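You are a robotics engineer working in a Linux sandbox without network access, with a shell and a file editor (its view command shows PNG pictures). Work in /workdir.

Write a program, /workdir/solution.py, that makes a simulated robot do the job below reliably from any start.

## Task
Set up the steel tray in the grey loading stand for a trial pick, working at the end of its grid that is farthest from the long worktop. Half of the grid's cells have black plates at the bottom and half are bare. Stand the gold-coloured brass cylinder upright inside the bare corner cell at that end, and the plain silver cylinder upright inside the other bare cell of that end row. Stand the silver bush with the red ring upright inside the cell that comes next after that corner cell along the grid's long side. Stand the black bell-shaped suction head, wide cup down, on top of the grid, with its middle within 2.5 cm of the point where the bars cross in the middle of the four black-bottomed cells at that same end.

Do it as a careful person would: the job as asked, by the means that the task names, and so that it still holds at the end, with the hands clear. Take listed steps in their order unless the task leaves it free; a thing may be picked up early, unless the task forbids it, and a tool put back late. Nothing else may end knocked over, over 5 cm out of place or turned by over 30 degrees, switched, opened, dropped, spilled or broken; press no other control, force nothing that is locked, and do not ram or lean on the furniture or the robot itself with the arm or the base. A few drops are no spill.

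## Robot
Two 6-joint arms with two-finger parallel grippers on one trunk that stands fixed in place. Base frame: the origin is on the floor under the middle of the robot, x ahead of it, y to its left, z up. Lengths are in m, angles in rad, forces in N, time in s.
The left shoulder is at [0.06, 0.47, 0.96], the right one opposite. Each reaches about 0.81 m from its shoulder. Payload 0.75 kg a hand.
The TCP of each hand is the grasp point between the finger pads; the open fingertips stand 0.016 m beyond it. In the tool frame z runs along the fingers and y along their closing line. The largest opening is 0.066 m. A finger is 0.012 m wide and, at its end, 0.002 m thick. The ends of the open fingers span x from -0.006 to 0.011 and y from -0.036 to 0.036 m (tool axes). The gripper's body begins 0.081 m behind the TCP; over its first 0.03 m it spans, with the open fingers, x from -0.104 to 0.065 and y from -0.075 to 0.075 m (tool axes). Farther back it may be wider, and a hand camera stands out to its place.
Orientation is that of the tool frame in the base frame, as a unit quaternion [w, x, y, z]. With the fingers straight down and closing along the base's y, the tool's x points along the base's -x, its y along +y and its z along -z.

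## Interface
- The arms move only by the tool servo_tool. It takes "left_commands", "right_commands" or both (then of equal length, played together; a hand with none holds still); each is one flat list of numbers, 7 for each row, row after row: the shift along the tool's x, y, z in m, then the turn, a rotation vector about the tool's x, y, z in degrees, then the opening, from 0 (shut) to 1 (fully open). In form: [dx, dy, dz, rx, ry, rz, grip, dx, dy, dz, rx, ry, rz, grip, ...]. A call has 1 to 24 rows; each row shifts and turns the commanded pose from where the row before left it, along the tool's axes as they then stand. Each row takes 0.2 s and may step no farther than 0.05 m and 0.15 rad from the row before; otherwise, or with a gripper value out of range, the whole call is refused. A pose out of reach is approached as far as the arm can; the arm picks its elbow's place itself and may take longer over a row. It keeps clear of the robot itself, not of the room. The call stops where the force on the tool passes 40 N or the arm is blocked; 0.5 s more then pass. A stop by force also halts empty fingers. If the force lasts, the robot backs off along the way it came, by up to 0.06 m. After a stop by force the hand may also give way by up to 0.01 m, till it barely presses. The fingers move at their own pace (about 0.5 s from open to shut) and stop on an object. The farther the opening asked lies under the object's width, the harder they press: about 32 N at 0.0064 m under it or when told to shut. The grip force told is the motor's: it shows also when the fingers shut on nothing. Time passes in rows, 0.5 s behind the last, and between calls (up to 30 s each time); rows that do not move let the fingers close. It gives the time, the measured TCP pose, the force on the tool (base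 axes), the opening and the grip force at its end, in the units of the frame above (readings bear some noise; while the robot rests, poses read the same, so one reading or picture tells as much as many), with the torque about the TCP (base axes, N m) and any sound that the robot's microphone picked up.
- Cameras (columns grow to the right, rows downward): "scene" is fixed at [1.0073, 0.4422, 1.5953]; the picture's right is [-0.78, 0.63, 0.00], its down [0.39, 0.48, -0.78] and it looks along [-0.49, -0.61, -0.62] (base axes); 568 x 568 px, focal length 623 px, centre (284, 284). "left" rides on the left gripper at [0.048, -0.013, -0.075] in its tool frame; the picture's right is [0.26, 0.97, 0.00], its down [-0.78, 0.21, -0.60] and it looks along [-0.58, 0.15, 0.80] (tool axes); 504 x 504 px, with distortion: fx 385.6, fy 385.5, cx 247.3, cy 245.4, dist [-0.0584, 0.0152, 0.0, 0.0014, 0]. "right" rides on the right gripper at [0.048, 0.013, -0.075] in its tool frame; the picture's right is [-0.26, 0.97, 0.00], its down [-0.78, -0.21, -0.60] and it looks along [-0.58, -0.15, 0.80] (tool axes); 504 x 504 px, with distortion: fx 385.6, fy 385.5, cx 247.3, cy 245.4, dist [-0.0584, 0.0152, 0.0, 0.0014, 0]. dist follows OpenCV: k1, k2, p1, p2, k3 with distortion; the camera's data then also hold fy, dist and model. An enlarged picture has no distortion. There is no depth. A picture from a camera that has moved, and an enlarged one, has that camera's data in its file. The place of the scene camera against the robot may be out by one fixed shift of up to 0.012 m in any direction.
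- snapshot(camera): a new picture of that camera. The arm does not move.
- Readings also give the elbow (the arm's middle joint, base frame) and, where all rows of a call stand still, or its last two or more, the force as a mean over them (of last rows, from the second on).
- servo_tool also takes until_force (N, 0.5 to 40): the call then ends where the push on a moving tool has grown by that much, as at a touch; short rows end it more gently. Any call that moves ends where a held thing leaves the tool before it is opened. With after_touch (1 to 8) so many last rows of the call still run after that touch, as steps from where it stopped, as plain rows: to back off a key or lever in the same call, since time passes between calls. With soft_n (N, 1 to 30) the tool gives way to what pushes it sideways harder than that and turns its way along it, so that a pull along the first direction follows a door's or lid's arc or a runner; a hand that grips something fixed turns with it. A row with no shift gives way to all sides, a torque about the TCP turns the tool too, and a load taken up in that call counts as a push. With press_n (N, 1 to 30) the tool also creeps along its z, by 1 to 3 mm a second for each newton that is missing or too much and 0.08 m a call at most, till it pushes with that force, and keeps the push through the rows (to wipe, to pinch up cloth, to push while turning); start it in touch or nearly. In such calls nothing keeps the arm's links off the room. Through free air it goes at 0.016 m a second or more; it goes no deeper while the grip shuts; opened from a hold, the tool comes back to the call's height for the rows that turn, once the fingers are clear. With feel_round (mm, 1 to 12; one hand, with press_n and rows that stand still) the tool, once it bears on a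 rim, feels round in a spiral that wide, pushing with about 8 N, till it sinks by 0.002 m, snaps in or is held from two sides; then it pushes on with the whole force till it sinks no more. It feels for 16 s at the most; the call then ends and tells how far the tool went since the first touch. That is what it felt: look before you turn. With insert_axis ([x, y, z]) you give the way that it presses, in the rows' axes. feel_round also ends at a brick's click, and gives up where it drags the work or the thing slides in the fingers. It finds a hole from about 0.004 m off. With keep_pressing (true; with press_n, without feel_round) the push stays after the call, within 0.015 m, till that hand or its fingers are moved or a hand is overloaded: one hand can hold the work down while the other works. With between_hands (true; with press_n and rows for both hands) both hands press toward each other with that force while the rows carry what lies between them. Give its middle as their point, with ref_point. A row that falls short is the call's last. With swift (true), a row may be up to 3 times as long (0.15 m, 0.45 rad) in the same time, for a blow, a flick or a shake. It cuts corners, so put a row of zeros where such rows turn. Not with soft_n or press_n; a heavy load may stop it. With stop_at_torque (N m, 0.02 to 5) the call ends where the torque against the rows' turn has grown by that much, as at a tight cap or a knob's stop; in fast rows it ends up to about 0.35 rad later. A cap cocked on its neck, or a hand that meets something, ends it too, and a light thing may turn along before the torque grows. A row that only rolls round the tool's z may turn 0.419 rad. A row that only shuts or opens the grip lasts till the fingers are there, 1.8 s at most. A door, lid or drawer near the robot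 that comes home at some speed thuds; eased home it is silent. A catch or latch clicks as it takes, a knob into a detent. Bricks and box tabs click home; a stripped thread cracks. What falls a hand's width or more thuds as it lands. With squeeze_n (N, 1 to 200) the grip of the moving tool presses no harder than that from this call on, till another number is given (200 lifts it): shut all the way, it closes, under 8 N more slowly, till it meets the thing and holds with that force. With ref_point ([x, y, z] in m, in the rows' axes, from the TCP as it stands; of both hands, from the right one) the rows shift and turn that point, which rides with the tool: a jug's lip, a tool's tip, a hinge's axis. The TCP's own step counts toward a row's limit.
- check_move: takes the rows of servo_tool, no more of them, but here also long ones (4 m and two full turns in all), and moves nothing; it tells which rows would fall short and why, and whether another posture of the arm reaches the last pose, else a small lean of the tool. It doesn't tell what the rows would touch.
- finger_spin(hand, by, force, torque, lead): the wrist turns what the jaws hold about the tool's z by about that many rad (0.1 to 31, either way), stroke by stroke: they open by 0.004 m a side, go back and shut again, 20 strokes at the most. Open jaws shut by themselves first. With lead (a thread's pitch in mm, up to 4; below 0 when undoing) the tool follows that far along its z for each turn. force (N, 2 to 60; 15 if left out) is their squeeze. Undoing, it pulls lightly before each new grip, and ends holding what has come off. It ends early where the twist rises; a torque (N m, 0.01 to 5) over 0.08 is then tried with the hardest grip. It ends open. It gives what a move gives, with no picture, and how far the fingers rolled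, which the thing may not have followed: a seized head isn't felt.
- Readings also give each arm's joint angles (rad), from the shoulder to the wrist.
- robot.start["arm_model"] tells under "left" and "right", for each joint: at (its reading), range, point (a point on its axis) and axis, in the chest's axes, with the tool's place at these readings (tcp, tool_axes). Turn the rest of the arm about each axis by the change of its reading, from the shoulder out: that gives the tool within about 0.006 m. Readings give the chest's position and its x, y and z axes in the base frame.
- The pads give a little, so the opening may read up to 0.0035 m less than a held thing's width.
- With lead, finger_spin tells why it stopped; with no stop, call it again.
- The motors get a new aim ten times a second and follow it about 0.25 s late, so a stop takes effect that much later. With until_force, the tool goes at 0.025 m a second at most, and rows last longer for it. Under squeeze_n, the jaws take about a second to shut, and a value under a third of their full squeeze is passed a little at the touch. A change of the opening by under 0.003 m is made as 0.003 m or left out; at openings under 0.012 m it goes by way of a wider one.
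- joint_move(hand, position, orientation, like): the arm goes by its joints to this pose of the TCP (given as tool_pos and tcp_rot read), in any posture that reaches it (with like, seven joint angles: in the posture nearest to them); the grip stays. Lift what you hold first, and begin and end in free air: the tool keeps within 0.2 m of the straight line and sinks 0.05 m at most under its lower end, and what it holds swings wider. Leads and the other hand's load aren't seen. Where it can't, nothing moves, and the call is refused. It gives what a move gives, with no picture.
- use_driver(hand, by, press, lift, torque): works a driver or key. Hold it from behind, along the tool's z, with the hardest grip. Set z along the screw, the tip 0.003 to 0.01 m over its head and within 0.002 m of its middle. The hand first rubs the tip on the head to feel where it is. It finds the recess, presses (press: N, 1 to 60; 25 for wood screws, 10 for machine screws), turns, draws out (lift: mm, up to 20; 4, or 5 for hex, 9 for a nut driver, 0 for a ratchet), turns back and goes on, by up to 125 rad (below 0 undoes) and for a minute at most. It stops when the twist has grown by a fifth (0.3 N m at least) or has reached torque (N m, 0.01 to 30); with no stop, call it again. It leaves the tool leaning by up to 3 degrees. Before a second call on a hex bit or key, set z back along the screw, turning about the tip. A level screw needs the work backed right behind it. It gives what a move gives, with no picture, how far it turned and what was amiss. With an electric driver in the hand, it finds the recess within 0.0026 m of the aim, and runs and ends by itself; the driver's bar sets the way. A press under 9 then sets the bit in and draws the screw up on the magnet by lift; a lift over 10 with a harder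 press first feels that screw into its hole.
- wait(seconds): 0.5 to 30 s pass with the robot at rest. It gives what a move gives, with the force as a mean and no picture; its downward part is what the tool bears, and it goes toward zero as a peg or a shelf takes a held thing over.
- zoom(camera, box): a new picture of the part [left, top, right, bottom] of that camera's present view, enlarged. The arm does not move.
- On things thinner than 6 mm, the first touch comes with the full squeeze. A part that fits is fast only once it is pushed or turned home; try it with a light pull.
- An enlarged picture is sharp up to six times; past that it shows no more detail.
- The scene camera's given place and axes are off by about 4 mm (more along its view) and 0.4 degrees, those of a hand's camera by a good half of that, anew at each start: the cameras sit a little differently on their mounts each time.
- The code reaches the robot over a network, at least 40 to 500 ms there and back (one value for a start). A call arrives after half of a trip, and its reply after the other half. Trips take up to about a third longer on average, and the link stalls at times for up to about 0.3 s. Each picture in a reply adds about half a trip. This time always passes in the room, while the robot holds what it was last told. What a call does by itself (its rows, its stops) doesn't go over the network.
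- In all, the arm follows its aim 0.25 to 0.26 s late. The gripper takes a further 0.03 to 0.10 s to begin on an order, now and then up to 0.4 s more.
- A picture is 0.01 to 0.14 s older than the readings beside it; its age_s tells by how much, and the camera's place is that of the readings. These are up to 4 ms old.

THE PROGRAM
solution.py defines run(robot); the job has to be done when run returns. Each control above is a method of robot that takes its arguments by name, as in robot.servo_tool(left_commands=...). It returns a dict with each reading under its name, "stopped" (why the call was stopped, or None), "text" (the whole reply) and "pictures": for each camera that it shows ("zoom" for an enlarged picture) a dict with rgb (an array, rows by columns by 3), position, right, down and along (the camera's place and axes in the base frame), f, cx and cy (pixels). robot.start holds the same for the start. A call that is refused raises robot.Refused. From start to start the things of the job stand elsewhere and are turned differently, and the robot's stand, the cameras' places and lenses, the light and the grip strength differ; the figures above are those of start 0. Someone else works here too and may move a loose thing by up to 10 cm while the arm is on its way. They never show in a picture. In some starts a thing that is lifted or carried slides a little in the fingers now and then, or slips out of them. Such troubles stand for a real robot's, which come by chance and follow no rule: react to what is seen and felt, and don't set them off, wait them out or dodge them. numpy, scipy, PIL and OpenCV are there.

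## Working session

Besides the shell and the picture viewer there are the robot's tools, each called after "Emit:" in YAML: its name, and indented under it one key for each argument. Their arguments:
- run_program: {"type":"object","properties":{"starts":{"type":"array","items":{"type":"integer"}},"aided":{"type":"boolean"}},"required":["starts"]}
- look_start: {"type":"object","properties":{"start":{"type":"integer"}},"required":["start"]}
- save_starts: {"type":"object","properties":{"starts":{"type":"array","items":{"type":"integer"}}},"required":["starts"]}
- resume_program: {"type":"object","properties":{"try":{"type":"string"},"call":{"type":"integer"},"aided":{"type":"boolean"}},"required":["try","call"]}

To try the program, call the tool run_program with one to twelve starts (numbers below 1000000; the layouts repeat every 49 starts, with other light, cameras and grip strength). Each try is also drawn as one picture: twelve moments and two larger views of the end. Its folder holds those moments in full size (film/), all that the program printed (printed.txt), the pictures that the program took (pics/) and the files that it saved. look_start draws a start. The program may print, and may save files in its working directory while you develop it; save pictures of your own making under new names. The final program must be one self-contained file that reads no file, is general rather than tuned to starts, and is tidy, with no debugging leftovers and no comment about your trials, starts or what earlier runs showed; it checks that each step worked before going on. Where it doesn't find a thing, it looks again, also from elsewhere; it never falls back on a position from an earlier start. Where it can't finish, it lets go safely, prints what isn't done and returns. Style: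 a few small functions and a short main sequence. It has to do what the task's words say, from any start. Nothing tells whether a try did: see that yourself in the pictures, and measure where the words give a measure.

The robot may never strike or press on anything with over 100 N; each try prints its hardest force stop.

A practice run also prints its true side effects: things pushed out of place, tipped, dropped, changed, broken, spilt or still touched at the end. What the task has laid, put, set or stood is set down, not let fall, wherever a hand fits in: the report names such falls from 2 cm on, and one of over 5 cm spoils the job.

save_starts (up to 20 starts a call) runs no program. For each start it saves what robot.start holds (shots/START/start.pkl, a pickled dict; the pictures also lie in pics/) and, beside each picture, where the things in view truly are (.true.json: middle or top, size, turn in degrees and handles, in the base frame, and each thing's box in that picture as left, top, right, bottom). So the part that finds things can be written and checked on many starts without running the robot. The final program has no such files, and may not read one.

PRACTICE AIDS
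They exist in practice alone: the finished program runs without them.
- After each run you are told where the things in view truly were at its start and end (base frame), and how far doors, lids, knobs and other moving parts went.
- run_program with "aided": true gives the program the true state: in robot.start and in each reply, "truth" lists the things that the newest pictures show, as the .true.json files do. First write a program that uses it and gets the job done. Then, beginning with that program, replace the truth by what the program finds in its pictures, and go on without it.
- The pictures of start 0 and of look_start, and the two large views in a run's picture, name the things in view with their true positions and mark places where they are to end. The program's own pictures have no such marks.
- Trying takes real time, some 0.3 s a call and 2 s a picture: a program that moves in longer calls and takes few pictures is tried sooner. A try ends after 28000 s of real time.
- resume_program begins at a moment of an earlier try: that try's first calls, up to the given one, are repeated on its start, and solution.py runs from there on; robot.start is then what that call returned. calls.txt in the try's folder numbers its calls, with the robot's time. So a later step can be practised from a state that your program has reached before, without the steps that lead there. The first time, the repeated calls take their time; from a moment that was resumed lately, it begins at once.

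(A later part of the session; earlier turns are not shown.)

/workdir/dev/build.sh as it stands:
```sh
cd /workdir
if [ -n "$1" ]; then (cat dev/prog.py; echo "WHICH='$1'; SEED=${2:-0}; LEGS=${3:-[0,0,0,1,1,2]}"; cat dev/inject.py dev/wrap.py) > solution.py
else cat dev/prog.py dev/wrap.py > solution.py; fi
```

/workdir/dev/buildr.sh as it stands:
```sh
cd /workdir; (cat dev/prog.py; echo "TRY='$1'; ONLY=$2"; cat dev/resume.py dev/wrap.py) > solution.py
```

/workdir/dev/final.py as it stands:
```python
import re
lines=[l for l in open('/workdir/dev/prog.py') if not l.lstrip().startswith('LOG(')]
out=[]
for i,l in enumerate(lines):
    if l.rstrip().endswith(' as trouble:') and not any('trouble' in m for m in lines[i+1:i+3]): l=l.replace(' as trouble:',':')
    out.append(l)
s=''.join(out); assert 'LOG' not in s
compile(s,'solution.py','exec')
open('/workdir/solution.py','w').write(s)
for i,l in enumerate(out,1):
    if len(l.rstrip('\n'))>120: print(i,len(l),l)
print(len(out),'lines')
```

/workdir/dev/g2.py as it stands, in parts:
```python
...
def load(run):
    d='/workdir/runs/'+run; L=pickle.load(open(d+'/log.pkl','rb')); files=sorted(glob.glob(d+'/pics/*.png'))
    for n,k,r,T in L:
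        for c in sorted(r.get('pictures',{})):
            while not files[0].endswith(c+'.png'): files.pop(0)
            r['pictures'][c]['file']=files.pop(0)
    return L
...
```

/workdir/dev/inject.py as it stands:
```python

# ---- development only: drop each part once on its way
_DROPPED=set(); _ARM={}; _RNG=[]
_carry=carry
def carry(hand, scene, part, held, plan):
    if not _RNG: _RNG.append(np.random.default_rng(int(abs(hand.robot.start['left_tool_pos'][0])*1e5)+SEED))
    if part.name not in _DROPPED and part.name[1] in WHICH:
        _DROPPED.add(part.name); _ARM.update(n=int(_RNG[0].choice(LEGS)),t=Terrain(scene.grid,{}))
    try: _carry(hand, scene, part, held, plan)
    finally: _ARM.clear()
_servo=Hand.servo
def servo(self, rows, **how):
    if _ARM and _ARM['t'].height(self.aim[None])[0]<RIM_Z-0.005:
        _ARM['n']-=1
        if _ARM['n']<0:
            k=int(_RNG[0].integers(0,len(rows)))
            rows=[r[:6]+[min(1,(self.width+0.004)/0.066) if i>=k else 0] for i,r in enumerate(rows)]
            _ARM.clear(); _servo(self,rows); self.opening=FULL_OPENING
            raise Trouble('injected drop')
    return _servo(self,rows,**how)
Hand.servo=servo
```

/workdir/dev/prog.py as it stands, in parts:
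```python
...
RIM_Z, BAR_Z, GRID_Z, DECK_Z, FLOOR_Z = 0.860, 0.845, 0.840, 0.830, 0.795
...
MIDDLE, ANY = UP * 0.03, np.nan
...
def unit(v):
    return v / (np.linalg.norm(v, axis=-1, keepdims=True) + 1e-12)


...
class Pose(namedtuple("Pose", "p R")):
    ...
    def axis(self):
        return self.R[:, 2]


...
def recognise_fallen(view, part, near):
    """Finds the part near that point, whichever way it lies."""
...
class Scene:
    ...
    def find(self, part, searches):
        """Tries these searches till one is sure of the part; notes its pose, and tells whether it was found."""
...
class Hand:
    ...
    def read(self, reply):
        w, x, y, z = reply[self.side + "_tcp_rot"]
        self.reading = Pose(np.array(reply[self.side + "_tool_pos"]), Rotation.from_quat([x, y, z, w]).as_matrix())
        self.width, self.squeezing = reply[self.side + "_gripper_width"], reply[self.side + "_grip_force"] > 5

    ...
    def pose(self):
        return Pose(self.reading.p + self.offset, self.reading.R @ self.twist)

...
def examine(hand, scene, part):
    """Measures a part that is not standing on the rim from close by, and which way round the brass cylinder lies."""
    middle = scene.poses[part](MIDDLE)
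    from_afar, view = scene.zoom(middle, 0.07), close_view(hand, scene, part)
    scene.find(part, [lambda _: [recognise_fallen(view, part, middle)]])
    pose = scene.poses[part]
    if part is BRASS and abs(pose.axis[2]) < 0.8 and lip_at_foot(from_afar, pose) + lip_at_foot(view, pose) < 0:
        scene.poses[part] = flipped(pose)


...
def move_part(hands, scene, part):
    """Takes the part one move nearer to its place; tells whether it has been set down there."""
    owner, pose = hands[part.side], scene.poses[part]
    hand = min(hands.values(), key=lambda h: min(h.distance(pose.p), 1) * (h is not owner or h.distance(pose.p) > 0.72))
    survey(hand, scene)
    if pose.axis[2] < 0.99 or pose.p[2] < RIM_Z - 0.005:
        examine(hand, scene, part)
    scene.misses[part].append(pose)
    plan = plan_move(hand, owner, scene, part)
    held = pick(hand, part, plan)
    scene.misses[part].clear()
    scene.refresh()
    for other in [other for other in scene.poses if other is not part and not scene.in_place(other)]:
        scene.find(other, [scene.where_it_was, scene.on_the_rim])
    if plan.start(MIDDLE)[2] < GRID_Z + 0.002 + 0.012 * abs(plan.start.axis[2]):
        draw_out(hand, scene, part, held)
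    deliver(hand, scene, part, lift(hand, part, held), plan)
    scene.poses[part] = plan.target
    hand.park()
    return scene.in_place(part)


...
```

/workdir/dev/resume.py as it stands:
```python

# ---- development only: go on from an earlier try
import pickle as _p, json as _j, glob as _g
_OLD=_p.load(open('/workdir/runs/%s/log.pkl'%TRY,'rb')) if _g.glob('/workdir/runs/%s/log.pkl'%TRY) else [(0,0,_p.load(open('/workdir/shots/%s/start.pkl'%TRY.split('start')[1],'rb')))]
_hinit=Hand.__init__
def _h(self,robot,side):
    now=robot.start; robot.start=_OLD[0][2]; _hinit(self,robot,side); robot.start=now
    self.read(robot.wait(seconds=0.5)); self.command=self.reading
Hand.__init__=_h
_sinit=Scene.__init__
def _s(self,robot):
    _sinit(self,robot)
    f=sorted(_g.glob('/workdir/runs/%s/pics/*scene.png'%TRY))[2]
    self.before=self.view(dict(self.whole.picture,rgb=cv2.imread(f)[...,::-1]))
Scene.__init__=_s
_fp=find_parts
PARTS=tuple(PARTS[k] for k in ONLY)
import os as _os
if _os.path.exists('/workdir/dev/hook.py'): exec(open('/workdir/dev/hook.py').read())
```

```bash
cd /workdir && python - <<'EOF'
p='/workdir/dev/prog.py'; s=open(p).read()
old="    scene.find(part, [lambda _: [recognise_fallen(view, part, middle)]])\n"
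assert old in s
s=s.replace(old,"""    deeper = middle + 0.03 * unit(middle - from_afar.camera.p)
    scene.find(part, [lambda _: [recognise_fallen(view, part, near) for near in (middle, deeper)]])
""")
old="    if plan.start(MIDDLE)[2] < GRID_Z + 0.002 + 0.012 * abs(plan.start.axis[2]):\n"
assert old in s
s=s.replace(old,"    if hand.pose(held(MIDDLE))[2] < GRID_Z + 0.002 + 0.01 * abs(plan.start.axis[2]):\n")
open(p,'w').write(s)
EOF
sh dev/buildr.sh 018_start25 "[3]"
```

```text
(no output)
```

Emit:
resume_program:
  try: "018_start25"
  call: 297
  aided: true

```text
start 25: the program ran to its end; ended at 694 s after 125 calls; force stops 0; side effects: blank tipped; picture: runs/056_start25/film.png
truly, at the start (base frame, m): red-ringed short bush middle [0.413, -0.274, 0.889], turned -139.0 degrees; second outer open grid cell top [0.599, -0.098, 0.795], turned 90.0 degrees; aluminium blank middle [0.643, -0.239, 0.89], turned 74.0 degrees; brass blank middle [0.338, -0.174, 0.89], turned 108.0 degrees; first outer open grid cell top [0.532, -0.098, 0.795], turned 90.0 degrees; suction head middle [0.533, 0.268, 0.89], turned -141.0 degrees; steel cell grid middle [0.698, -0.002, 0.817], turned 90.0 degrees; vent button middle [0.533, 0.268, 0.922], slid to -0.0 (shut 0.0, open 0.003); black nest plate middle [0.599, 0.063, 0.8], turned 90.0 degrees
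truly, at the end (base frame, m): red-ringed short bush middle [0.6, -0.096, 0.824], turned -134.0 degrees; second outer open grid cell top [0.599, -0.098, 0.795], turned 90.0 degrees; aluminium blank middle [0.531, -0.031, 0.825], turned -35.0 degrees; brass blank middle [0.531, -0.096, 0.825], turned 99.0 degrees; first outer open grid cell top [0.532, -0.098, 0.795], turned 90.0 degrees; suction head middle [0.567, 0.065, 0.87], turned 173.0 degrees; steel cell grid middle [0.698, -0.002, 0.817], turned 90.0 degrees
truly, parts that move: vent button slides from 0 (shut) to 3 (open) mm: -0 at the start, -0 to -0 on the way, -0 at the end; sliding carrier plate slides from 0 (shut) to 240 (open) mm: 0 at the start, 0 to 0 on the way, 0 at the end
```

```bash
cd /workdir && python - <<'EOF'
import pickle
L=pickle.load(open('runs/056_start25/log.pkl','rb'))
for i in (6,len(L)-1): print(i,{k:v.get('tilt') for k,v in L[i][3].items() if 'blank' in k})
EOF
cp dev/prog.py dev/prog_v10.py; sh dev/build.sh u 11 "[0,1,1,2,2]"
```

```text
6 {'aluminium blank': 180, 'brass blank': 0}
125 {'aluminium blank': 180, 'brass blank': 0}
```

Emit:
run_program:
  starts: [2,9,15,21,30,38]
  aided: true

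```text
start 2: the program ran to its end; ended at 459 s after 255 calls; force stops 0; side effects: none; picture: runs/057_start2/film.png
truly, at the start (base frame, m): red-ringed short bush middle [0.445, -0.296, 0.889], turned 58.0 degrees; second outer open grid cell top [0.599, -0.098, 0.795], turned 90.0 degrees; aluminium blank middle [0.583, -0.301, 0.89], turned 106.0 degrees; first inner open grid cell top [0.532, -0.033, 0.795], turned 90.0 degrees; brass blank middle [0.35, -0.233, 0.89], turned 175.0 degrees; first outer open grid cell top [0.532, -0.098, 0.795], turned 90.0 degrees; suction head middle [0.535, 0.265, 0.89], turned 37.0 degrees; steel cell grid middle [0.698, -0.002, 0.817], turned 90.0 degrees; vent button middle [0.535, 0.265, 0.922], slid to -0.0 (shut 0.0, open 0.003); black nest plate middle [0.599, 0.063, 0.8], turned 90.0 degrees
truly, at the end (base frame, m): red-ringed short bush middle [0.601, -0.097, 0.824], turned 67.0 degrees; second outer open grid cell top [0.599, -0.098, 0.795], turned 90.0 degrees; aluminium blank middle [0.532, -0.031, 0.825], turned 126.0 degrees; first inner open grid cell top [0.532, -0.033, 0.795], turned 90.0 degrees; brass blank middle [0.533, -0.096, 0.825], turned -175.0 degrees; first outer open grid cell top [0.532, -0.098, 0.795], turned 90.0 degrees; suction head middle [0.57, 0.059, 0.87], turned 5.0 degrees; steel cell grid middle [0.698, -0.002, 0.817], turned 90.0 degrees
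truly, parts that move: vent button slides from 0 (shut) to 3 (open) mm: -0 at the start, -0 to -0 on the way, -0 at the end; sliding carrier plate slides from 0 (shut) to 240 (open) mm: 0 at the start, 0 to 0 on the way, 0 at the end

start 9: the program ran to its end; ended at 571 s after 315 calls; force stops 0; side effects: none; picture: runs/057_start9/film.png
truly, at the start (base frame, m): red-ringed short bush middle [0.498, -0.243, 0.889], turned 151.0 degrees; second outer open grid cell top [0.649, -0.098, 0.795], turned 90.0 degrees; aluminium blank middle [0.662, -0.299, 0.89], turned -143.0 degrees; first inner open grid cell top [0.582, -0.033, 0.795], turned 90.0 degrees; brass blank middle [0.433, -0.295, 0.89], turned -117.0 degrees; first outer open grid cell top [0.582, -0.098, 0.795], turned 90.0 degrees; suction head middle [0.562, 0.258, 0.89], turned -148.0 degrees; steel cell grid middle [0.748, -0.001, 0.817], turned 90.0 degrees; vent button middle [0.562, 0.258, 0.922], slid to -0.0 (shut 0.0, open 0.003)
truly, at the end (base frame, m): red-ringed short bush middle [0.65, -0.095, 0.824], turned 143.0 degrees; second outer open grid cell top [0.649, -0.098, 0.795], turned 90.0 degrees; aluminium blank middle [0.584, -0.032, 0.825], turned -122.0 degrees; first inner open grid cell top [0.582, -0.033, 0.795], turned 90.0 degrees; brass blank middle [0.582, -0.095, 0.825], turned -135.0 degrees; first outer open grid cell top [0.582, -0.098, 0.795], turned 90.0 degrees; suction head middle [0.618, 0.062, 0.87], turned -33.0 degrees; steel cell grid middle [0.747, -0.002, 0.817], turned 90.0 degrees
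truly, parts that move: vent button slides from 0 (shut) to 3 (open) mm: -0 at the start, -0 to -0 on the way, -0 at the end; sliding carrier plate slides from 0 (shut) to 240 (open) mm: 0 at the start, 0 to 0 on the way, 0 at the end

start 15: the program ran to its end; ended at 674 s after 298 calls; force stops 0; side effects: none; picture: runs/057_start15/film.png
truly, at the start (base frame, m): red-ringed short bush middle [0.412, -0.344, 0.889], turned 24.0 degrees; second outer open grid cell top [0.599, -0.148, 0.795], turned 90.0 degrees; aluminium blank middle [0.673, -0.342, 0.89], turned -39.0 degrees; first inner open grid cell top [0.532, -0.083, 0.795], turned 90.0 degrees; brass blank middle [0.351, -0.311, 0.89], turned -3.0 degrees; first outer open grid cell top [0.532, -0.148, 0.795], turned 90.0 degrees; suction head middle [0.526, 0.215, 0.89], turned -24.0 degrees; steel cell grid middle [0.698, -0.052, 0.817], turned 90.0 degrees; vent button middle [0.526, 0.215, 0.922], slid to -0.0 (shut 0.0, open 0.003); black nest plate middle [0.599, 0.013, 0.8], turned 90.0 degrees
truly, at the end (base frame, m): red-ringed short bush middle [0.601, -0.146, 0.824], turned 34.0 degrees; second outer open grid cell top [0.599, -0.148, 0.795], turned 90.0 degrees; aluminium blank middle [0.532, -0.08, 0.825], turned -7.0 degrees; brass blank middle [0.533, -0.148, 0.825], turned 1.0 degrees; first outer open grid cell top [0.532, -0.148, 0.795], turned 90.0 degrees; suction head middle [0.566, 0.013, 0.87], turned -32.0 degrees; steel cell grid middle [0.698, -0.052, 0.817], turned 90.0 degrees
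truly, parts that move: vent button slides from 0 (shut) to 3 (open) mm: -0 at the start, -0 to -0 on the way, -0 at the end; sliding carrier plate slides from 0 (shut) to 240 (open) mm: 0 at the start, 0 to 0 on the way, 0 at the end; gauge carriage slides from 0 (shut) to 85 (open) mm: 0 at the start, 0 to 0 on the way, 0 at the end

start 21: the program ran to its end; ended at 589 s after 300 calls; force stops 0; side effects: none; picture: runs/057_start21/film.png
truly, at the start (base frame, m): red-ringed short bush middle [0.495, -0.285, 0.889], turned 56.0 degrees; aluminium blank middle [0.677, -0.279, 0.89], turned -60.0 degrees; brass blank middle [0.416, -0.289, 0.89], turned 107.0 degrees; suction head middle [0.52, 0.281, 0.89], turned -106.0 degrees; steel cell grid middle [0.698, -0.001, 0.817], turned 90.0 degrees; vent button middle [0.52, 0.281, 0.922], slid to -0.0 (shut 0.0, open 0.003); black nest plate middle [0.599, 0.064, 0.8], turned 90.0 degrees
truly, at the end (base frame, m): red-ringed short bush middle [0.6, -0.095, 0.824], turned 55.0 degrees; aluminium blank middle [0.533, -0.028, 0.825], turned -39.0 degrees; brass blank middle [0.533, -0.094, 0.825], turned 117.0 degrees; suction head middle [0.57, 0.062, 0.87], turned -142.0 degrees; steel cell grid middle [0.697, -0.001, 0.817], turned 90.0 degrees
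truly, parts that move: vent button slides from 0 (shut) to 3 (open) mm: -0 at the start, -0 to -0 on the way, -0 at the end; sliding carrier plate slides from 0 (shut) to 240 (open) mm: 0 at the start, 0 to 0 on the way, 0 at the end

start 30: the program ran to its end; ended at 581 s after 280 calls; force stops 0; side effects: none; picture: runs/057_start30/film.png
truly, at the start (base frame, m): red-ringed short bush middle [0.432, -0.25, 0.889], turned -133.0 degrees; second outer open grid cell top [0.599, -0.098, 0.795], turned 90.0 degrees; aluminium blank middle [0.653, -0.3, 0.89], turned 7.0 degrees; first inner open grid cell top [0.532, -0.033, 0.795], turned 90.0 degrees; brass blank middle [0.29, -0.282, 0.89], turned -82.0 degrees; first outer open grid cell top [0.532, -0.098, 0.795], turned 90.0 degrees; suction head middle [0.564, 0.271, 0.89], turned 178.0 degrees; steel cell grid middle [0.698, -0.002, 0.817], turned 90.0 degrees; vent button middle [0.564, 0.271, 0.922], slid to -0.0 (shut 0.0, open 0.003); black nest plate middle [0.599, 0.063, 0.8], turned 90.0 degrees
truly, at the end (base frame, m): red-ringed short bush middle [0.602, -0.098, 0.824], turned -134.0 degrees; second outer open grid cell top [0.599, -0.098, 0.795], turned 90.0 degrees; aluminium blank middle [0.534, -0.03, 0.825], turned 27.0 degrees; first inner open grid cell top [0.532, -0.033, 0.795], turned 90.0 degrees; brass blank middle [0.534, -0.098, 0.825], turned -82.0 degrees; first outer open grid cell top [0.532, -0.098, 0.795], turned 90.0 degrees; suction head middle [0.57, 0.06, 0.87], turned 159.0 degrees; steel cell grid middle [0.698, -0.002, 0.817], turned 90.0 degrees
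truly, parts that move: vent button slides from 0 (shut) to 3 (open) mm: -0 at the start, -0 to -0 on the way, -0 at the end; sliding carrier plate slides from 0 (shut) to 240 (open) mm: 0 at the start, 0 to 0 on the way, 0 at the end

start 38: the program ran to its end; ended at 542 s after 296 calls; force stops 0; side effects: none; picture: runs/057_start38/film.png
truly, at the start (base frame, m): red-ringed short bush middle [0.608, -0.242, 0.889], turned -169.0 degrees; second outer open grid cell top [0.599, -0.098, 0.795], turned 90.0 degrees; aluminium blank middle [0.67, -0.3, 0.89], turned -66.0 degrees; brass blank middle [0.325, -0.171, 0.89], turned -75.0 degrees; first outer open grid cell top [0.532, -0.098, 0.795], turned 90.0 degrees; suction head middle [0.495, 0.263, 0.89], turned 28.0 degrees; steel cell grid middle [0.698, -0.002, 0.817], turned 90.0 degrees; vent button middle [0.495, 0.263, 0.922], slid to -0.0 (shut 0.0, open 0.003); black nest plate middle [0.599, 0.063, 0.8], turned 90.0 degrees
truly, at the end (base frame, m): red-ringed short bush middle [0.6, -0.095, 0.824], turned -157.0 degrees; second outer open grid cell top [0.599, -0.098, 0.795], turned 90.0 degrees; aluminium blank middle [0.535, -0.031, 0.825], turned -43.0 degrees; brass blank middle [0.533, -0.097, 0.825], turned -85.0 degrees; first outer open grid cell top [0.532, -0.098, 0.795], turned 90.0 degrees; suction head middle [0.571, 0.062, 0.87], turned 5.0 degrees; steel cell grid middle [0.698, -0.002, 0.817], turned 90.0 degrees
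truly, parts that move: vent button slides from 0 (shut) to 3 (open) mm: -0 at the start, -0 to -0 on the way, -0 at the end; sliding carrier plate slides from 0 (shut) to 240 (open) mm: 0 at the start, 0 to 0 on the way, 0 at the end; gauge carriage slides from 0 (shut) to 85 (open) mm: 0 at the start, 0 to 0 on the way, 0 at the end
```

```bash
cd /workdir/dev && python - <<'EOF'
import glob,pickle,numpy as np,re
for f in sorted(glob.glob('/workdir/runs/*/log.pkl')):
    run=f.split('/')[-2]
    if int(run[:3])<12: continue
    L=pickle.load(open(f,'rb')); txt=open(f.replace('pkl','txt')).read()
    for name in ('brass blank','aluminium blank','red-ringed short bush'):
        prev=None; 
        for i,x in enumerate(L):
            t=x[3].get(name)
            if not t: continue
            if prev and (prev.get('tilt') or 0)<25 and (t.get('tilt') or 0)>50:
                later=next((L[j][3][name] for j in range(i,len(L)) if L[j][0]=='zoom'),t)
                why=re.findall(r'#(\d+) (?:TROUBLE|STOP) (.{0,60})',txt); why=[w for k,w in why if abs(int(k)-i)<4][:1]
                d=(np.subtract(later['centre'],prev['centre'])*1000).round().astype(int)
                print(run,i,name[:5],'from',prev['centre'],'by',d,'tilt',later.get('tilt'),'end',L[-1][3][name].get('tilt'),[w[:14] for w in why]); break
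            prev=t
print(t)
EOF
```

```text
014_start17 66 alumi from [0.559, -0.245, 0.906] by [ 12  69 -57] tilt 86 end 86 ['stopped in row']
018_start24 143 alumi from [0.597, -0.299, 0.924] by [ 23  72 -68] tilt 103 end 180 ['stopped in row']
018_start25 111 alumi from [0.623, -0.201, 0.885] by [  2  26 -33] tilt 79 end 180 ['silver cylinde']
024_start26 35 brass from [0.346, -0.055, 0.912] by [ 88  -4 -63] tilt 85 end 0 ['(held?) inject']
024_start26 234 alumi from [0.521, -0.164, 0.899] by [  1 -26 -41] tilt 63 end 0 ['(held?) inject']
024_start3 37 brass from [0.386, -0.055, 0.91] by [108  -6 -61] tilt 90 end 0 ['(held?) inject']
024_start3 106 red-r from [0.488, -0.235, 0.893] by [  31  517 -484] tilt 90 end 90 []
024_start47 129 alumi from [0.648, -0.258, 0.914] by [ 19  78 -66] tilt 87 end 87 ['(held?) inject']
024_start47 276 red-r from [0.535, -0.225, 0.915] by [  6  60 -65] tilt 82 end 0 ['(held?) inject']
025_start3 37 brass from [0.362, -0.19, 0.892] by [-18  44 -14] tilt 90 end 0 ['stopped in row']
025_start5 142 red-r from [0.564, -0.113, 0.864] by [-54 -11 -14] tilt 83 end 0 ['stopped in row']
034_start143 126 red-r from [0.489, -0.273, 0.908] by [ 53 -20 -30] tilt 90 end 0 ['stopped in row']
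043_start174 43 red-r from [0.504, -0.245, 0.889] by [ 25  66 -42] tilt 90 end 90 []
{'name': 'red-ringed short bush', 'centre': [0.65, -0.095, 0.824], 'size': [0.035, 0.035, 0.057], 'yaw': 143.0, 'tilt': 0, 'foot_top_z': [0.795, 0.852]}
```

```bash
cd /workdir && python dev/final.py && cp solution.py dev/final_v10.py && python -m pyflakes solution.py 2>&1 | head -3; grep -n "open(\|LOG\|pickle\|truth" solution.py; sed -n '/^def thread/,/^def lift/p;/def grid_height/,/def places/p;/^def examine/,/^def sight/p;/^def move_part/,/^def back_off/p' solution.py
```

```text
1136 lines
python3.13: No module named pyflakes
    def grid_height(self, point):
        """How high that point of the grid seems to lie now."""
        view = self.zoom(point, 0.16)
        seen = fit(view, grid_edges(view, self.grid), self.grid, [0.003, 0.003, 0.012, 0.04, 0.04, 0.005], point)[0]
        down = view.camera.R[:, 1]
        return point[2] + ((seen @ self.grid.inverse())(point) - point) @ down / down[2]

    def places(self, step):
def examine(hand, scene, part):
    """Measures a part that is not standing on the rim from close by, and which way round the brass cylinder lies."""
    middle = scene.poses[part](MIDDLE)
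    from_afar, view = scene.zoom(middle, 0.07), close_view(hand, scene, part)
    deeper = middle + 0.03 * unit(middle - from_afar.camera.p)
    scene.find(part, [lambda _: [recognise_fallen(view, part, near) for near in (middle, deeper)]])
    pose = scene.poses[part]
    if part is BRASS and abs(pose.axis[2]) < 0.8 and lip_at_foot(from_afar, pose) + lip_at_foot(view, pose) < 0:
        scene.poses[part] = flipped(pose)


def sight(hand, part, guess, doubt):
def thread(hand, held, point):
    """Brings the held part's middle onto the upright through that point, and along it to the point, in small steps."""
    for _ in range(12):
        miss = point - hand.pose(held(MIDDLE))
        if np.linalg.norm(miss) > 0.0025:
            hand.shift(level(miss) + UP * np.clip(miss[2], -0.005, 0.005), step=0.005)


def draw_out(hand, scene, part, held):
    """Rights a part that is down in a cell and draws it up through the cell's middle, seeing that the grid stays."""
    pose = hand.pose @ held
    cell = scene.grid(np.r_[(scene.grid.inverse()(pose(MIDDLE))[:2] // PITCH + 0.5) * PITCH, 0])
    before = scene.grid_height(cell)
    for height in (0.008, 0.038):
        held = line_up(hand, scene, part, held, posed(cell, UP * np.sign(pose.axis[2])))
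        thread(hand, held, cell + UP * height)
    if scene.grid_height(cell) > before + 0.01:
        thread(hand, held, cell)
        raise Trouble("it is caught under the bars")


def lift(hand, part, held):
def move_part(hands, scene, part):
    """Takes the part one move nearer to its place; tells whether it has been set down there."""
    owner, pose = hands[part.side], scene.poses[part]
    hand = min(hands.values(), key=lambda h: min(h.distance(pose.p), 1) * (h is not owner or h.distance(pose.p) > 0.72))
    survey(hand, scene)
    if pose.axis[2] < 0.99 or pose.p[2] < RIM_Z - 0.005:
        examine(hand, scene, part)
    scene.misses[part].append(pose)
    plan = plan_move(hand, owner, scene, part)
    held = pick(hand, part, plan)
    scene.misses[part].clear()
    scene.refresh()
    for other in [other for other in scene.poses if other is not part and not scene.in_place(other)]:
        scene.find(other, [scene.where_it_was, scene.on_the_rim])
    if hand.pose(held(MIDDLE))[2] < GRID_Z + 0.002 + 0.01 * abs(plan.start.axis[2]):
        draw_out(hand, scene, part, held)
    deliver(hand, scene, part, lift(hand, part, held), plan)
    scene.poses[part] = plan.target
    hand.park()
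    return scene.in_place(part)


def back_off(hand):
```

Emit:
run_program:
  starts: [193,194,195,196,197,198,199,200,201,202,203,204]
  aided: false

```text
start 193: the program ran to its end; ended at 247 s after 201 calls; force stops 0; side effects: none; picture: runs/058_start193/film.png
truly, at the start (base frame, m): red-ringed short bush middle [0.346, -0.226, 0.889], turned -177.0 degrees; second outer open grid cell top [0.599, -0.098, 0.795], turned 90.0 degrees; aluminium blank middle [0.669, -0.275, 0.89], turned -106.0 degrees; first inner open grid cell top [0.532, -0.033, 0.795], turned 90.0 degrees; brass blank middle [0.374, -0.299, 0.89], turned 11.0 degrees; first outer open grid cell top [0.532, -0.098, 0.795], turned 90.0 degrees; suction head middle [0.443, 0.25, 0.89], turned -42.0 degrees; steel cell grid middle [0.698, -0.002, 0.817], turned 90.0 degrees; vent button middle [0.443, 0.25, 0.922], slid to -0.0 (shut 0.0, open 0.003); black nest plate middle [0.599, 0.063, 0.8], turned 90.0 degrees
truly, at the end (base frame, m): red-ringed short bush middle [0.601, -0.097, 0.824], turned 177.0 degrees; second outer open grid cell top [0.599, -0.098, 0.795], turned 90.0 degrees; aluminium blank middle [0.535, -0.034, 0.825], turned -87.0 degrees; brass blank middle [0.532, -0.098, 0.825], turned 22.0 degrees; first outer open grid cell top [0.532, -0.098, 0.795], turned 90.0 degrees; suction head middle [0.571, 0.061, 0.87], turned -51.0 degrees; steel cell grid middle [0.697, -0.002, 0.817], turned 90.0 degrees
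truly, parts that move: vent button slides from 0 (shut) to 3 (open) mm: -0 at the start, -0 to -0 on the way, -0 at the end; sliding carrier plate slides from 0 (shut) to 240 (open) mm: 0 at the start, 0 to 0 on the way, 0 at the end; gauge carriage slides from 0 (shut) to 85 (open) mm: 0 at the start, 0 to 0 on the way, 0 at the end

start 194: the program ran to its end; ended at 252 s after 186 calls; force stops 0; side effects: none; picture: runs/058_start194/film.png
truly, at the start (base frame, m): red-ringed short bush middle [0.515, -0.263, 0.889], turned 83.0 degrees; second outer open grid cell top [0.599, -0.098, 0.795], turned 90.0 degrees; aluminium blank middle [0.649, -0.259, 0.89], turned 105.0 degrees; brass blank middle [0.391, -0.246, 0.89], turned 52.0 degrees; suction head middle [0.517, 0.268, 0.89], turned 84.0 degrees; steel cell grid middle [0.698, -0.002, 0.817], turned 90.0 degrees; vent button middle [0.517, 0.268, 0.922], slid to -0.0 (shut 0.0, open 0.003); black nest plate middle [0.599, 0.063, 0.8], turned 90.0 degrees
truly, at the end (base frame, m): red-ringed short bush middle [0.602, -0.094, 0.824], turned 93.0 degrees; second outer open grid cell top [0.599, -0.098, 0.795], turned 90.0 degrees; aluminium blank middle [0.535, -0.031, 0.825], turned 124.0 degrees; first inner open grid cell top [0.532, -0.033, 0.795], turned 90.0 degrees; brass blank middle [0.534, -0.096, 0.825], turned 63.0 degrees; suction head middle [0.57, 0.062, 0.87], turned 64.0 degrees; steel cell grid middle [0.698, -0.002, 0.817], turned 90.0 degrees
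truly, parts that move: vent button slides from 0 (shut) to 3 (open) mm: -0 at the start, -0 to -0 on the way, -0 at the end; sliding carrier plate slides from 0 (shut) to 240 (open) mm: 0 at the start, 0 to 0 on the way, 0 at the end

start 195: the program ran to its end; ended at 546 s after 284 calls; force stops 0; side effects: none; picture: runs/058_start195/film.png
truly, at the start (base frame, m): red-ringed short bush middle [0.51, -0.296, 0.889], turned -22.0 degrees; second outer open grid cell top [0.599, -0.098, 0.795], turned 90.0 degrees; aluminium blank middle [0.66, -0.271, 0.89], turned 149.0 degrees; first inner open grid cell top [0.532, -0.033, 0.795], turned 90.0 degrees; brass blank middle [0.405, -0.29, 0.89], turned 139.0 degrees; suction head middle [0.473, 0.262, 0.89], turned 10.0 degrees; steel cell grid middle [0.698, -0.002, 0.817], turned 90.0 degrees; vent button middle [0.473, 0.262, 0.922], slid to -0.0 (shut 0.0, open 0.003); black nest plate middle [0.599, 0.063, 0.8], turned 90.0 degrees
truly, at the end (base frame, m): red-ringed short bush middle [0.601, -0.097, 0.824], turned -4.0 degrees; aluminium blank middle [0.532, -0.033, 0.825], turned 173.0 degrees; first inner open grid cell top [0.532, -0.033, 0.795], turned 90.0 degrees; brass blank middle [0.532, -0.096, 0.825], turned 150.0 degrees; suction head middle [0.565, 0.063, 0.87], turned -41.0 degrees; steel cell grid middle [0.698, -0.002, 0.817], turned 90.0 degrees
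truly, parts that move: vent button slides from 0 (shut) to 3 (open) mm: -0 at the start, -0 to -0 on the way, -0 at the end; sliding carrier plate slides from 0 (shut) to 240 (open) mm: 0 at the start, 0 to 0 on the way, 0 at the end

start 196: the program ran to its end; ended at 228 s after 184 calls; force stops 0; side effects: none; picture: runs/058_start196/film.png
truly, at the start (base frame, m): red-ringed short bush middle [0.434, -0.343, 0.889], turned 173.0 degrees; second outer open grid cell top [0.599, -0.148, 0.795], turned 90.0 degrees; aluminium blank middle [0.663, -0.313, 0.89], turned 127.0 degrees; first inner open grid cell top [0.532, -0.083, 0.795], turned 90.0 degrees; brass blank middle [0.313, -0.244, 0.89], turned -85.0 degrees; first outer open grid cell top [0.532, -0.148, 0.795], turned 90.0 degrees; suction head middle [0.544, 0.213, 0.89], turned 63.0 degrees; steel cell grid middle [0.698, -0.052, 0.817], turned 90.0 degrees; vent button middle [0.544, 0.213, 0.922], slid to -0.0 (shut 0.0, open 0.003); black nest plate middle [0.599, 0.013, 0.8], turned 90.0 degrees
truly, at the end (base frame, m): red-ringed short bush middle [0.6, -0.15, 0.824], turned -177.0 degrees; second outer open grid cell top [0.599, -0.148, 0.795], turned 90.0 degrees; aluminium blank middle [0.533, -0.082, 0.825], turned 158.0 degrees; brass blank middle [0.535, -0.148, 0.825], turned -96.0 degrees; suction head middle [0.567, 0.01, 0.87], turned 51.0 degrees; steel cell grid middle [0.696, -0.053, 0.817], turned 90.0 degrees
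truly, parts that move: vent button slides from 0 (shut) to 3 (open) mm: -0 at the start, -0 to -0 on the way, -0 at the end; sliding carrier plate slides from 0 (shut) to 240 (open) mm: 0 at the start, 0 to 0 on the way, 0 at the end

start 197: the program ran to its end; ended at 395 s after 236 calls; force stops 0; side effects: none; picture: runs/058_start197/film.png
truly, at the start (base frame, m): red-ringed short bush middle [0.496, -0.329, 0.889], turned 121.0 degrees; second outer open grid cell top [0.599, -0.148, 0.795], turned 90.0 degrees; aluminium blank middle [0.695, -0.295, 0.89], turned 39.0 degrees; first inner open grid cell top [0.532, -0.083, 0.795], turned 90.0 degrees; brass blank middle [0.34, -0.289, 0.89], turned 40.0 degrees; first outer open grid cell top [0.532, -0.148, 0.795], turned 90.0 degrees; suction head middle [0.537, 0.207, 0.89], turned 40.0 degrees; steel cell grid middle [0.698, -0.052, 0.817], turned 90.0 degrees; vent button middle [0.537, 0.207, 0.922], slid to -0.0 (shut 0.0, open 0.003); black nest plate middle [0.599, 0.013, 0.8], turned 90.0 degrees
truly, at the end (base frame, m): red-ringed short bush middle [0.603, -0.146, 0.824], turned 132.0 degrees; second outer open grid cell top [0.599, -0.148, 0.795], turned 90.0 degrees; aluminium blank middle [0.535, -0.082, 0.825], turned 61.0 degrees; first inner open grid cell top [0.532, -0.083, 0.795], turned 90.0 degrees; brass blank middle [0.531, -0.146, 0.825], turned 33.0 degrees; first outer open grid cell top [0.532, -0.148, 0.795], turned 90.0 degrees; suction head middle [0.57, 0.012, 0.87], turned 30.0 degrees; steel cell grid middle [0.697, -0.051, 0.817], turned 90.0 degrees
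truly, parts that move: vent button slides from 0 (shut) to 3 (open) mm: -0 at the start, -0 to -0 on the way, -0 at the end; sliding carrier plate slides from 0 (shut) to 240 (open) mm: 0 at the start, 0 to 0 on the way, 0 at the end

start 198: the program ran to its end; ended at 259 s after 196 calls; force stops 0; side effects: none; picture: runs/058_start198/film.png
truly, at the start (base frame, m): red-ringed short bush middle [0.445, -0.296, 0.889], turned 58.0 degrees; second outer open grid cell top [0.599, -0.098, 0.795], turned 90.0 degrees; aluminium blank middle [0.583, -0.301, 0.89], turned 106.0 degrees; first inner open grid cell top [0.532, -0.033, 0.795], turned 90.0 degrees; brass blank middle [0.35, -0.233, 0.89], turned 175.0 degrees; first outer open grid cell top [0.532, -0.098, 0.795], turned 90.0 degrees; suction head middle [0.535, 0.265, 0.89], turned 37.0 degrees; steel cell grid middle [0.698, -0.002, 0.817], turned 90.0 degrees; vent button middle [0.535, 0.265, 0.922], slid to -0.0 (shut 0.0, open 0.003); black nest plate middle [0.599, 0.063, 0.8], turned 90.0 degrees
truly, at the end (base frame, m): red-ringed short bush middle [0.602, -0.097, 0.824], turned 69.0 degrees; second outer open grid cell top [0.599, -0.098, 0.795], turned 90.0 degrees; aluminium blank middle [0.535, -0.03, 0.825], turned 126.0 degrees; first inner open grid cell top [0.532, -0.033, 0.795], turned 90.0 degrees; brass blank middle [0.534, -0.097, 0.825], turned 175.0 degrees; first outer open grid cell top [0.532, -0.098, 0.795], turned 90.0 degrees; suction head middle [0.57, 0.059, 0.87], turned 17.0 degrees; steel cell grid middle [0.697, -0.002, 0.817], turned 90.0 degrees
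truly, parts that move: vent button slides from 0 (shut) to 3 (open) mm: -0 at the start, -0 to -0 on the way, -0 at the end; sliding carrier plate slides from 0 (shut) to 240 (open) mm: 0 at the start, 0 to 0 on the way, 0 at the end

start 199: the program ran to its end; ended at 258 s after 189 calls; force stops 0; side effects: none; picture: runs/058_start199/film.png
truly, at the start (base frame, m): red-ringed short bush middle [0.5, -0.239, 0.889], turned -87.0 degrees; second outer open grid cell top [0.649, -0.098, 0.795], turned 90.0 degrees; aluminium blank middle [0.573, -0.281, 0.89], turned -129.0 degrees; first inner open grid cell top [0.582, -0.033, 0.795], turned 90.0 degrees; brass blank middle [0.433, -0.262, 0.89], turned 25.0 degrees; first outer open grid cell top [0.582, -0.098, 0.795], turned 90.0 degrees; suction head middle [0.519, 0.257, 0.89], turned 4.0 degrees; steel cell grid middle [0.748, -0.002, 0.817], turned 90.0 degrees; vent button middle [0.519, 0.257, 0.922], slid to -0.0 (shut 0.0, open 0.003); black nest plate middle [0.649, 0.063, 0.8], turned 90.0 degrees
truly, at the end (base frame, m): red-ringed short bush middle [0.651, -0.099, 0.824], turned -98.0 degrees; second outer open grid cell top [0.649, -0.098, 0.795], turned 90.0 degrees; aluminium blank middle [0.586, -0.033, 0.825], turned -98.0 degrees; first inner open grid cell top [0.582, -0.033, 0.795], turned 90.0 degrees; brass blank middle [0.583, -0.098, 0.825], turned 35.0 degrees; first outer open grid cell top [0.582, -0.098, 0.795], turned 90.0 degrees; suction head middle [0.616, 0.062, 0.87], turned 7.0 degrees; steel cell grid middle [0.747, -0.003, 0.817], turned 90.0 degrees
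truly, parts that move: vent button slides from 0 (shut) to 3 (open) mm: -0 at the start, -0 to -0 on the way, -0 at the end; sliding carrier plate slides from 0 (shut) to 240 (open) mm: 0 at the start, 0 to 0 on the way, 0 at the end

start 200: the program ran to its end; ended at 358 s after 212 calls; force stops 0; side effects: none; picture: runs/058_start200/film.png
truly, at the start (base frame, m): red-ringed short bush middle [0.438, -0.261, 0.889], turned -7.0 degrees; second outer open grid cell top [0.599, -0.098, 0.795], turned 90.0 degrees; aluminium blank middle [0.539, -0.271, 0.89], turned 23.0 degrees; first inner open grid cell top [0.532, -0.033, 0.795], turned 90.0 degrees; brass blank middle [0.314, -0.271, 0.89], turned 134.0 degrees; first outer open grid cell top [0.532, -0.098, 0.795], turned 90.0 degrees; suction head middle [0.597, 0.273, 0.89], turned 74.0 degrees; steel cell grid middle [0.698, -0.002, 0.817], turned 90.0 degrees; vent button middle [0.597, 0.273, 0.922], slid to -0.0 (shut 0.0, open 0.003); black nest plate middle [0.599, 0.063, 0.8], turned 90.0 degrees
truly, at the end (base frame, m): red-ringed short bush middle [0.601, -0.098, 0.824], turned -7.0 degrees; second outer open grid cell top [0.599, -0.098, 0.795], turned 90.0 degrees; aluminium blank middle [0.535, -0.03, 0.825], turned 49.0 degrees; first inner open grid cell top [0.532, -0.033, 0.795], turned 90.0 degrees; brass blank middle [0.538, -0.096, 0.825], turned 122.0 degrees; first outer open grid cell top [0.532, -0.098, 0.795], turned 90.0 degrees; suction head middle [0.571, 0.061, 0.87], turned 53.0 degrees; steel cell grid middle [0.698, -0.002, 0.817], turned 90.0 degrees
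truly, parts that move: vent button slides from 0 (shut) to 3 (open) mm: -0 at the start, -0 to -0 on the way, -0 at the end; sliding carrier plate slides from 0 (shut) to 240 (open) mm: 0 at the start, 0 to 0 on the way, 0 at the end

start 201: the program ran to its end; ended at 251 s after 197 calls; force stops 0; side effects: none; picture: runs/058_start201/film.png
truly, at the start (base frame, m): red-ringed short bush middle [0.498, -0.204, 0.889], turned 114.0 degrees; second outer open grid cell top [0.599, -0.048, 0.795], turned 90.0 degrees; aluminium blank middle [0.672, -0.218, 0.89], turned -152.0 degrees; first inner open grid cell top [0.532, 0.017, 0.795], turned 90.0 degrees; brass blank middle [0.412, -0.212, 0.89], turned 7.0 degrees; first outer open grid cell top [0.532, -0.048, 0.795], turned 90.0 degrees; suction head middle [0.558, 0.336, 0.89], turned -120.0 degrees; steel cell grid middle [0.698, 0.048, 0.817], turned 90.0 degrees; vent button middle [0.558, 0.336, 0.922], slid to -0.0 (shut 0.0, open 0.003); black nest plate middle [0.599, 0.113, 0.8], turned 90.0 degrees
truly, at the end (base frame, m): red-ringed short bush middle [0.601, -0.045, 0.824], turned 114.0 degrees; second outer open grid cell top [0.599, -0.048, 0.795], turned 90.0 degrees; aluminium blank middle [0.532, 0.016, 0.825], turned -121.0 degrees; first inner open grid cell top [0.532, 0.017, 0.795], turned 90.0 degrees; brass blank middle [0.531, -0.047, 0.825], turned 6.0 degrees; first outer open grid cell top [0.532, -0.048, 0.795], turned 90.0 degrees; suction head middle [0.569, 0.112, 0.87], turned -140.0 degrees; steel cell grid middle [0.697, 0.048, 0.817], turned 90.0 degrees
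truly, parts that move: vent button slides from 0 (shut) to 3 (open) mm: -0 at the start, -0 to -0 on the way, -0 at the end; sliding carrier plate slides from 0 (shut) to 240 (open) mm: 0 at the start, 0 to 0 on the way, 0 at the end

start 202: the program ran to its end; ended at 1044 s after 731 calls; force stops 15, the hardest at 40 N; side effects: none; picture: runs/058_start202/film.png
truly, at the start (base frame, m): red-ringed short bush middle [0.612, -0.244, 0.889], turned -103.0 degrees; second outer open grid cell top [0.599, -0.048, 0.795], turned 90.0 degrees; aluminium blank middle [0.555, -0.189, 0.89], turned 93.0 degrees; brass blank middle [0.336, -0.102, 0.89], turned 38.0 degrees; suction head middle [0.423, 0.318, 0.89], turned 65.0 degrees; steel cell grid middle [0.698, 0.048, 0.817], turned 90.0 degrees; vent button middle [0.423, 0.318, 0.922], slid to -0.0 (shut 0.0, open 0.003); black nest plate middle [0.599, 0.113, 0.8], turned 90.0 degrees
truly, at the end (base frame, m): red-ringed short bush middle [0.599, -0.047, 0.824], turned -82.0 degrees; second outer open grid cell top [0.599, -0.048, 0.795], turned 90.0 degrees; aluminium blank middle [0.533, 0.018, 0.825], turned 113.0 degrees; first inner open grid cell top [0.532, 0.017, 0.795], turned 90.0 degrees; brass blank middle [0.527, -0.051, 0.825], turned 31.0 degrees; suction head middle [0.565, 0.111, 0.87], turned 46.0 degrees; steel cell grid middle [0.696, 0.045, 0.817], turned 90.0 degrees
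truly, parts that move: vent button slides from 0 (shut) to 3 (open) mm: -0 at the start, -0 to -0 on the way, -0 at the end; sliding carrier plate slides from 0 (shut) to 240 (open) mm: 0 at the start, 0 to 0.1 on the way, 0.1 at the end
Not done: the brass cylinder is not in its place

start 203: the program ran to its end; ended at 275 s after 196 calls; force stops 0; side effects: none; picture: runs/058_start203/film.png
truly, at the start (base frame, m): red-ringed short bush middle [0.528, -0.253, 0.889], turned -177.0 degrees; second outer open grid cell top [0.649, -0.098, 0.795], turned 90.0 degrees; aluminium blank middle [0.65, -0.246, 0.89], turned -36.0 degrees; first inner open grid cell top [0.582, -0.033, 0.795], turned 90.0 degrees; brass blank middle [0.416, -0.247, 0.89], turned -73.0 degrees; suction head middle [0.579, 0.264, 0.89], turned -103.0 degrees; steel cell grid middle [0.748, -0.002, 0.817], turned 90.0 degrees; vent button middle [0.579, 0.264, 0.922], slid to -0.0 (shut 0.0, open 0.003)
truly, at the end (base frame, m): red-ringed short bush middle [0.655, -0.099, 0.824], turned -152.0 degrees; second outer open grid cell top [0.649, -0.098, 0.795], turned 90.0 degrees; aluminium blank middle [0.586, -0.035, 0.825], turned -36.0 degrees; brass blank middle [0.583, -0.098, 0.825], turned -61.0 degrees; suction head middle [0.618, 0.064, 0.87], turned -124.0 degrees; steel cell grid middle [0.747, -0.002, 0.817], turned 90.0 degrees
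truly, parts that move: vent button slides from 0 (shut) to 3 (open) mm: -0 at the start, -0 to -0 on the way, -0 at the end; sliding carrier plate slides from 0 (shut) to 240 (open) mm: 0 at the start, 0 to 0 on the way, 0 at the end

start 204: the program ran to its end; ended at 290 s after 184 calls; force stops 0; side effects: none; picture: runs/058_start204/film.png
truly, at the start (base frame, m): red-ringed short bush middle [0.506, -0.277, 0.889], turned -166.0 degrees; second outer open grid cell top [0.649, -0.098, 0.795], turned 90.0 degrees; aluminium blank middle [0.592, -0.279, 0.89], turned 145.0 degrees; brass blank middle [0.366, -0.221, 0.89], turned -16.0 degrees; first outer open grid cell top [0.582, -0.098, 0.795], turned 90.0 degrees; suction head middle [0.551, 0.279, 0.89], turned 166.0 degrees; steel cell grid middle [0.748, -0.002, 0.817], turned 90.0 degrees; vent button middle [0.551, 0.279, 0.922], slid to -0.0 (shut 0.0, open 0.003)
truly, at the end (base frame, m): red-ringed short bush middle [0.651, -0.095, 0.824], turned -146.0 degrees; second outer open grid cell top [0.649, -0.098, 0.795], turned 90.0 degrees; aluminium blank middle [0.584, -0.03, 0.825], turned 155.0 degrees; brass blank middle [0.581, -0.098, 0.825], turned -17.0 degrees; first outer open grid cell top [0.582, -0.098, 0.795], turned 90.0 degrees; suction head middle [0.616, 0.063, 0.87], turned 157.0 degrees; steel cell grid middle [0.748, -0.002, 0.817], turned 90.0 degrees
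truly, parts that move: vent button slides from 0 (shut) to 3 (open) mm: -0 at the start, -0 to -0 on the way, -0 at the end; sliding carrier plate slides from 0 (shut) to 240 (open) mm: 0 at the start, 0 to 0 on the way, 0 at the end
```

```bash
cd /workdir; for d in runs/058_*; do echo "$(basename $d | cut -c10-) $(ls $d/pics | grep png | sed 's/.png//; s/^[0-9]*_//' | cut -c1 | tr -d '\n')"; done; ls runs/058_start202/pics | grep png | sed 's/.png//' | head -60 | tr '\n' ' '
```

```text
193 lrsszsszzzzrrrrszzzrrszzzzrrrszzrrszzzzrrrszrrszzzzllllsllszzzz
194 lrsszsszzzzrrrrszzzrrszzzzrrrszzrrszzzzrrrszrrszzzzllllsllszzzz
195 lrsszsszzzzzzzrrrrszzzrrszzzzrrrszzrrszzzzrrrszrrszzzzllllslszzzzzzzzzzzzzzzzlzllllsllszzzzzllllsllszzzz
196 lrsszsszzzzrrrrszzzrrszzzzrrrszzrrszzzzrrrszrrszzzzllllsllszzzz
197 lrsszsszzzzrrszzzzzrrrrszzzrrszzzzrrrszzrrszzzzrrrszrrszzzzllllslszzzzllllsllszzzz
198 lrsszsszzzzzrrrrszzzrrszzzzrrrszzzzzzrrszzzzrrrszrrszzzzllllsllszzzz
199 lrsszsszzzzzzzrrrrszzzrrszzzzrrrszzrrszzzzrrrszrrszzzzllllsllszzzz
200 lrsszsszzzzzrrrszzzzzrrrrszzzrrszzzzrrrszzzzzzrrszzzzrrrszrrszzzzllllsllszzzz
201 lrsszsszzzzzrrrrszzzrrszzzzrrrszzrrszzzzrrrszrrszzzzllllsllszzzz
202 lrsszsszzzzrrrrszzzrrszzzzzzzzzzrzrrrrszzzzrrszzzzrzrrrrszzzzrrzrszzzzrzrrrrszzzzrrszzzzrzrrrrszzzzrrszzzzrzrrrrszzzzrrszzzzrzrrrrszzzzrrszzzzrzrrrrszzzzrrzszzzzrzrrrrszzzzrrszzzzrzrrrrszzzzrrzszzzzrzrrrrszzzzrrszzzzszzzrrrrszzrrszzzrrrszrrszzzllllsllszzz
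203 lrsszsszzzzzrrrrszzzrrszzzzrrrszzrrszzzzrrrszrrszzzzllllsllszzzz
204 lrsszsszzzzrrrrszzzrrszzzzrrrszzrrszzzzrrrszrrszzzzllllsllszzzz
000_left 000_right 000_scene 003_scene 004_zoom 005_scene 006_scene 007_zoom 008_zoom 009_zoom 011_zoom 015_right 019_right 021_right 027_right 028_scene 029_zoom 030_zoom 031_zoom 036_right 050_right 067_scene 068_zoom 069_zoom 070_zoom 071_zoom 072_zoom 074_zoom 076_zoom 078_zoom 079_zoom 081_zoom 085_right 086_zoom 089_right 093_right 095_right 102_right 103_scene 104_zoom 105_zoom 106_zoom 107_zoom 108_right 118_right 132_scene 133_zoom 134_zoom 135_zoom 136_zoom 139_right 140_zoom 144_right 148_right 150_right 160_right 161_scene 162_zoom 163_zoom 164_zoom 
```

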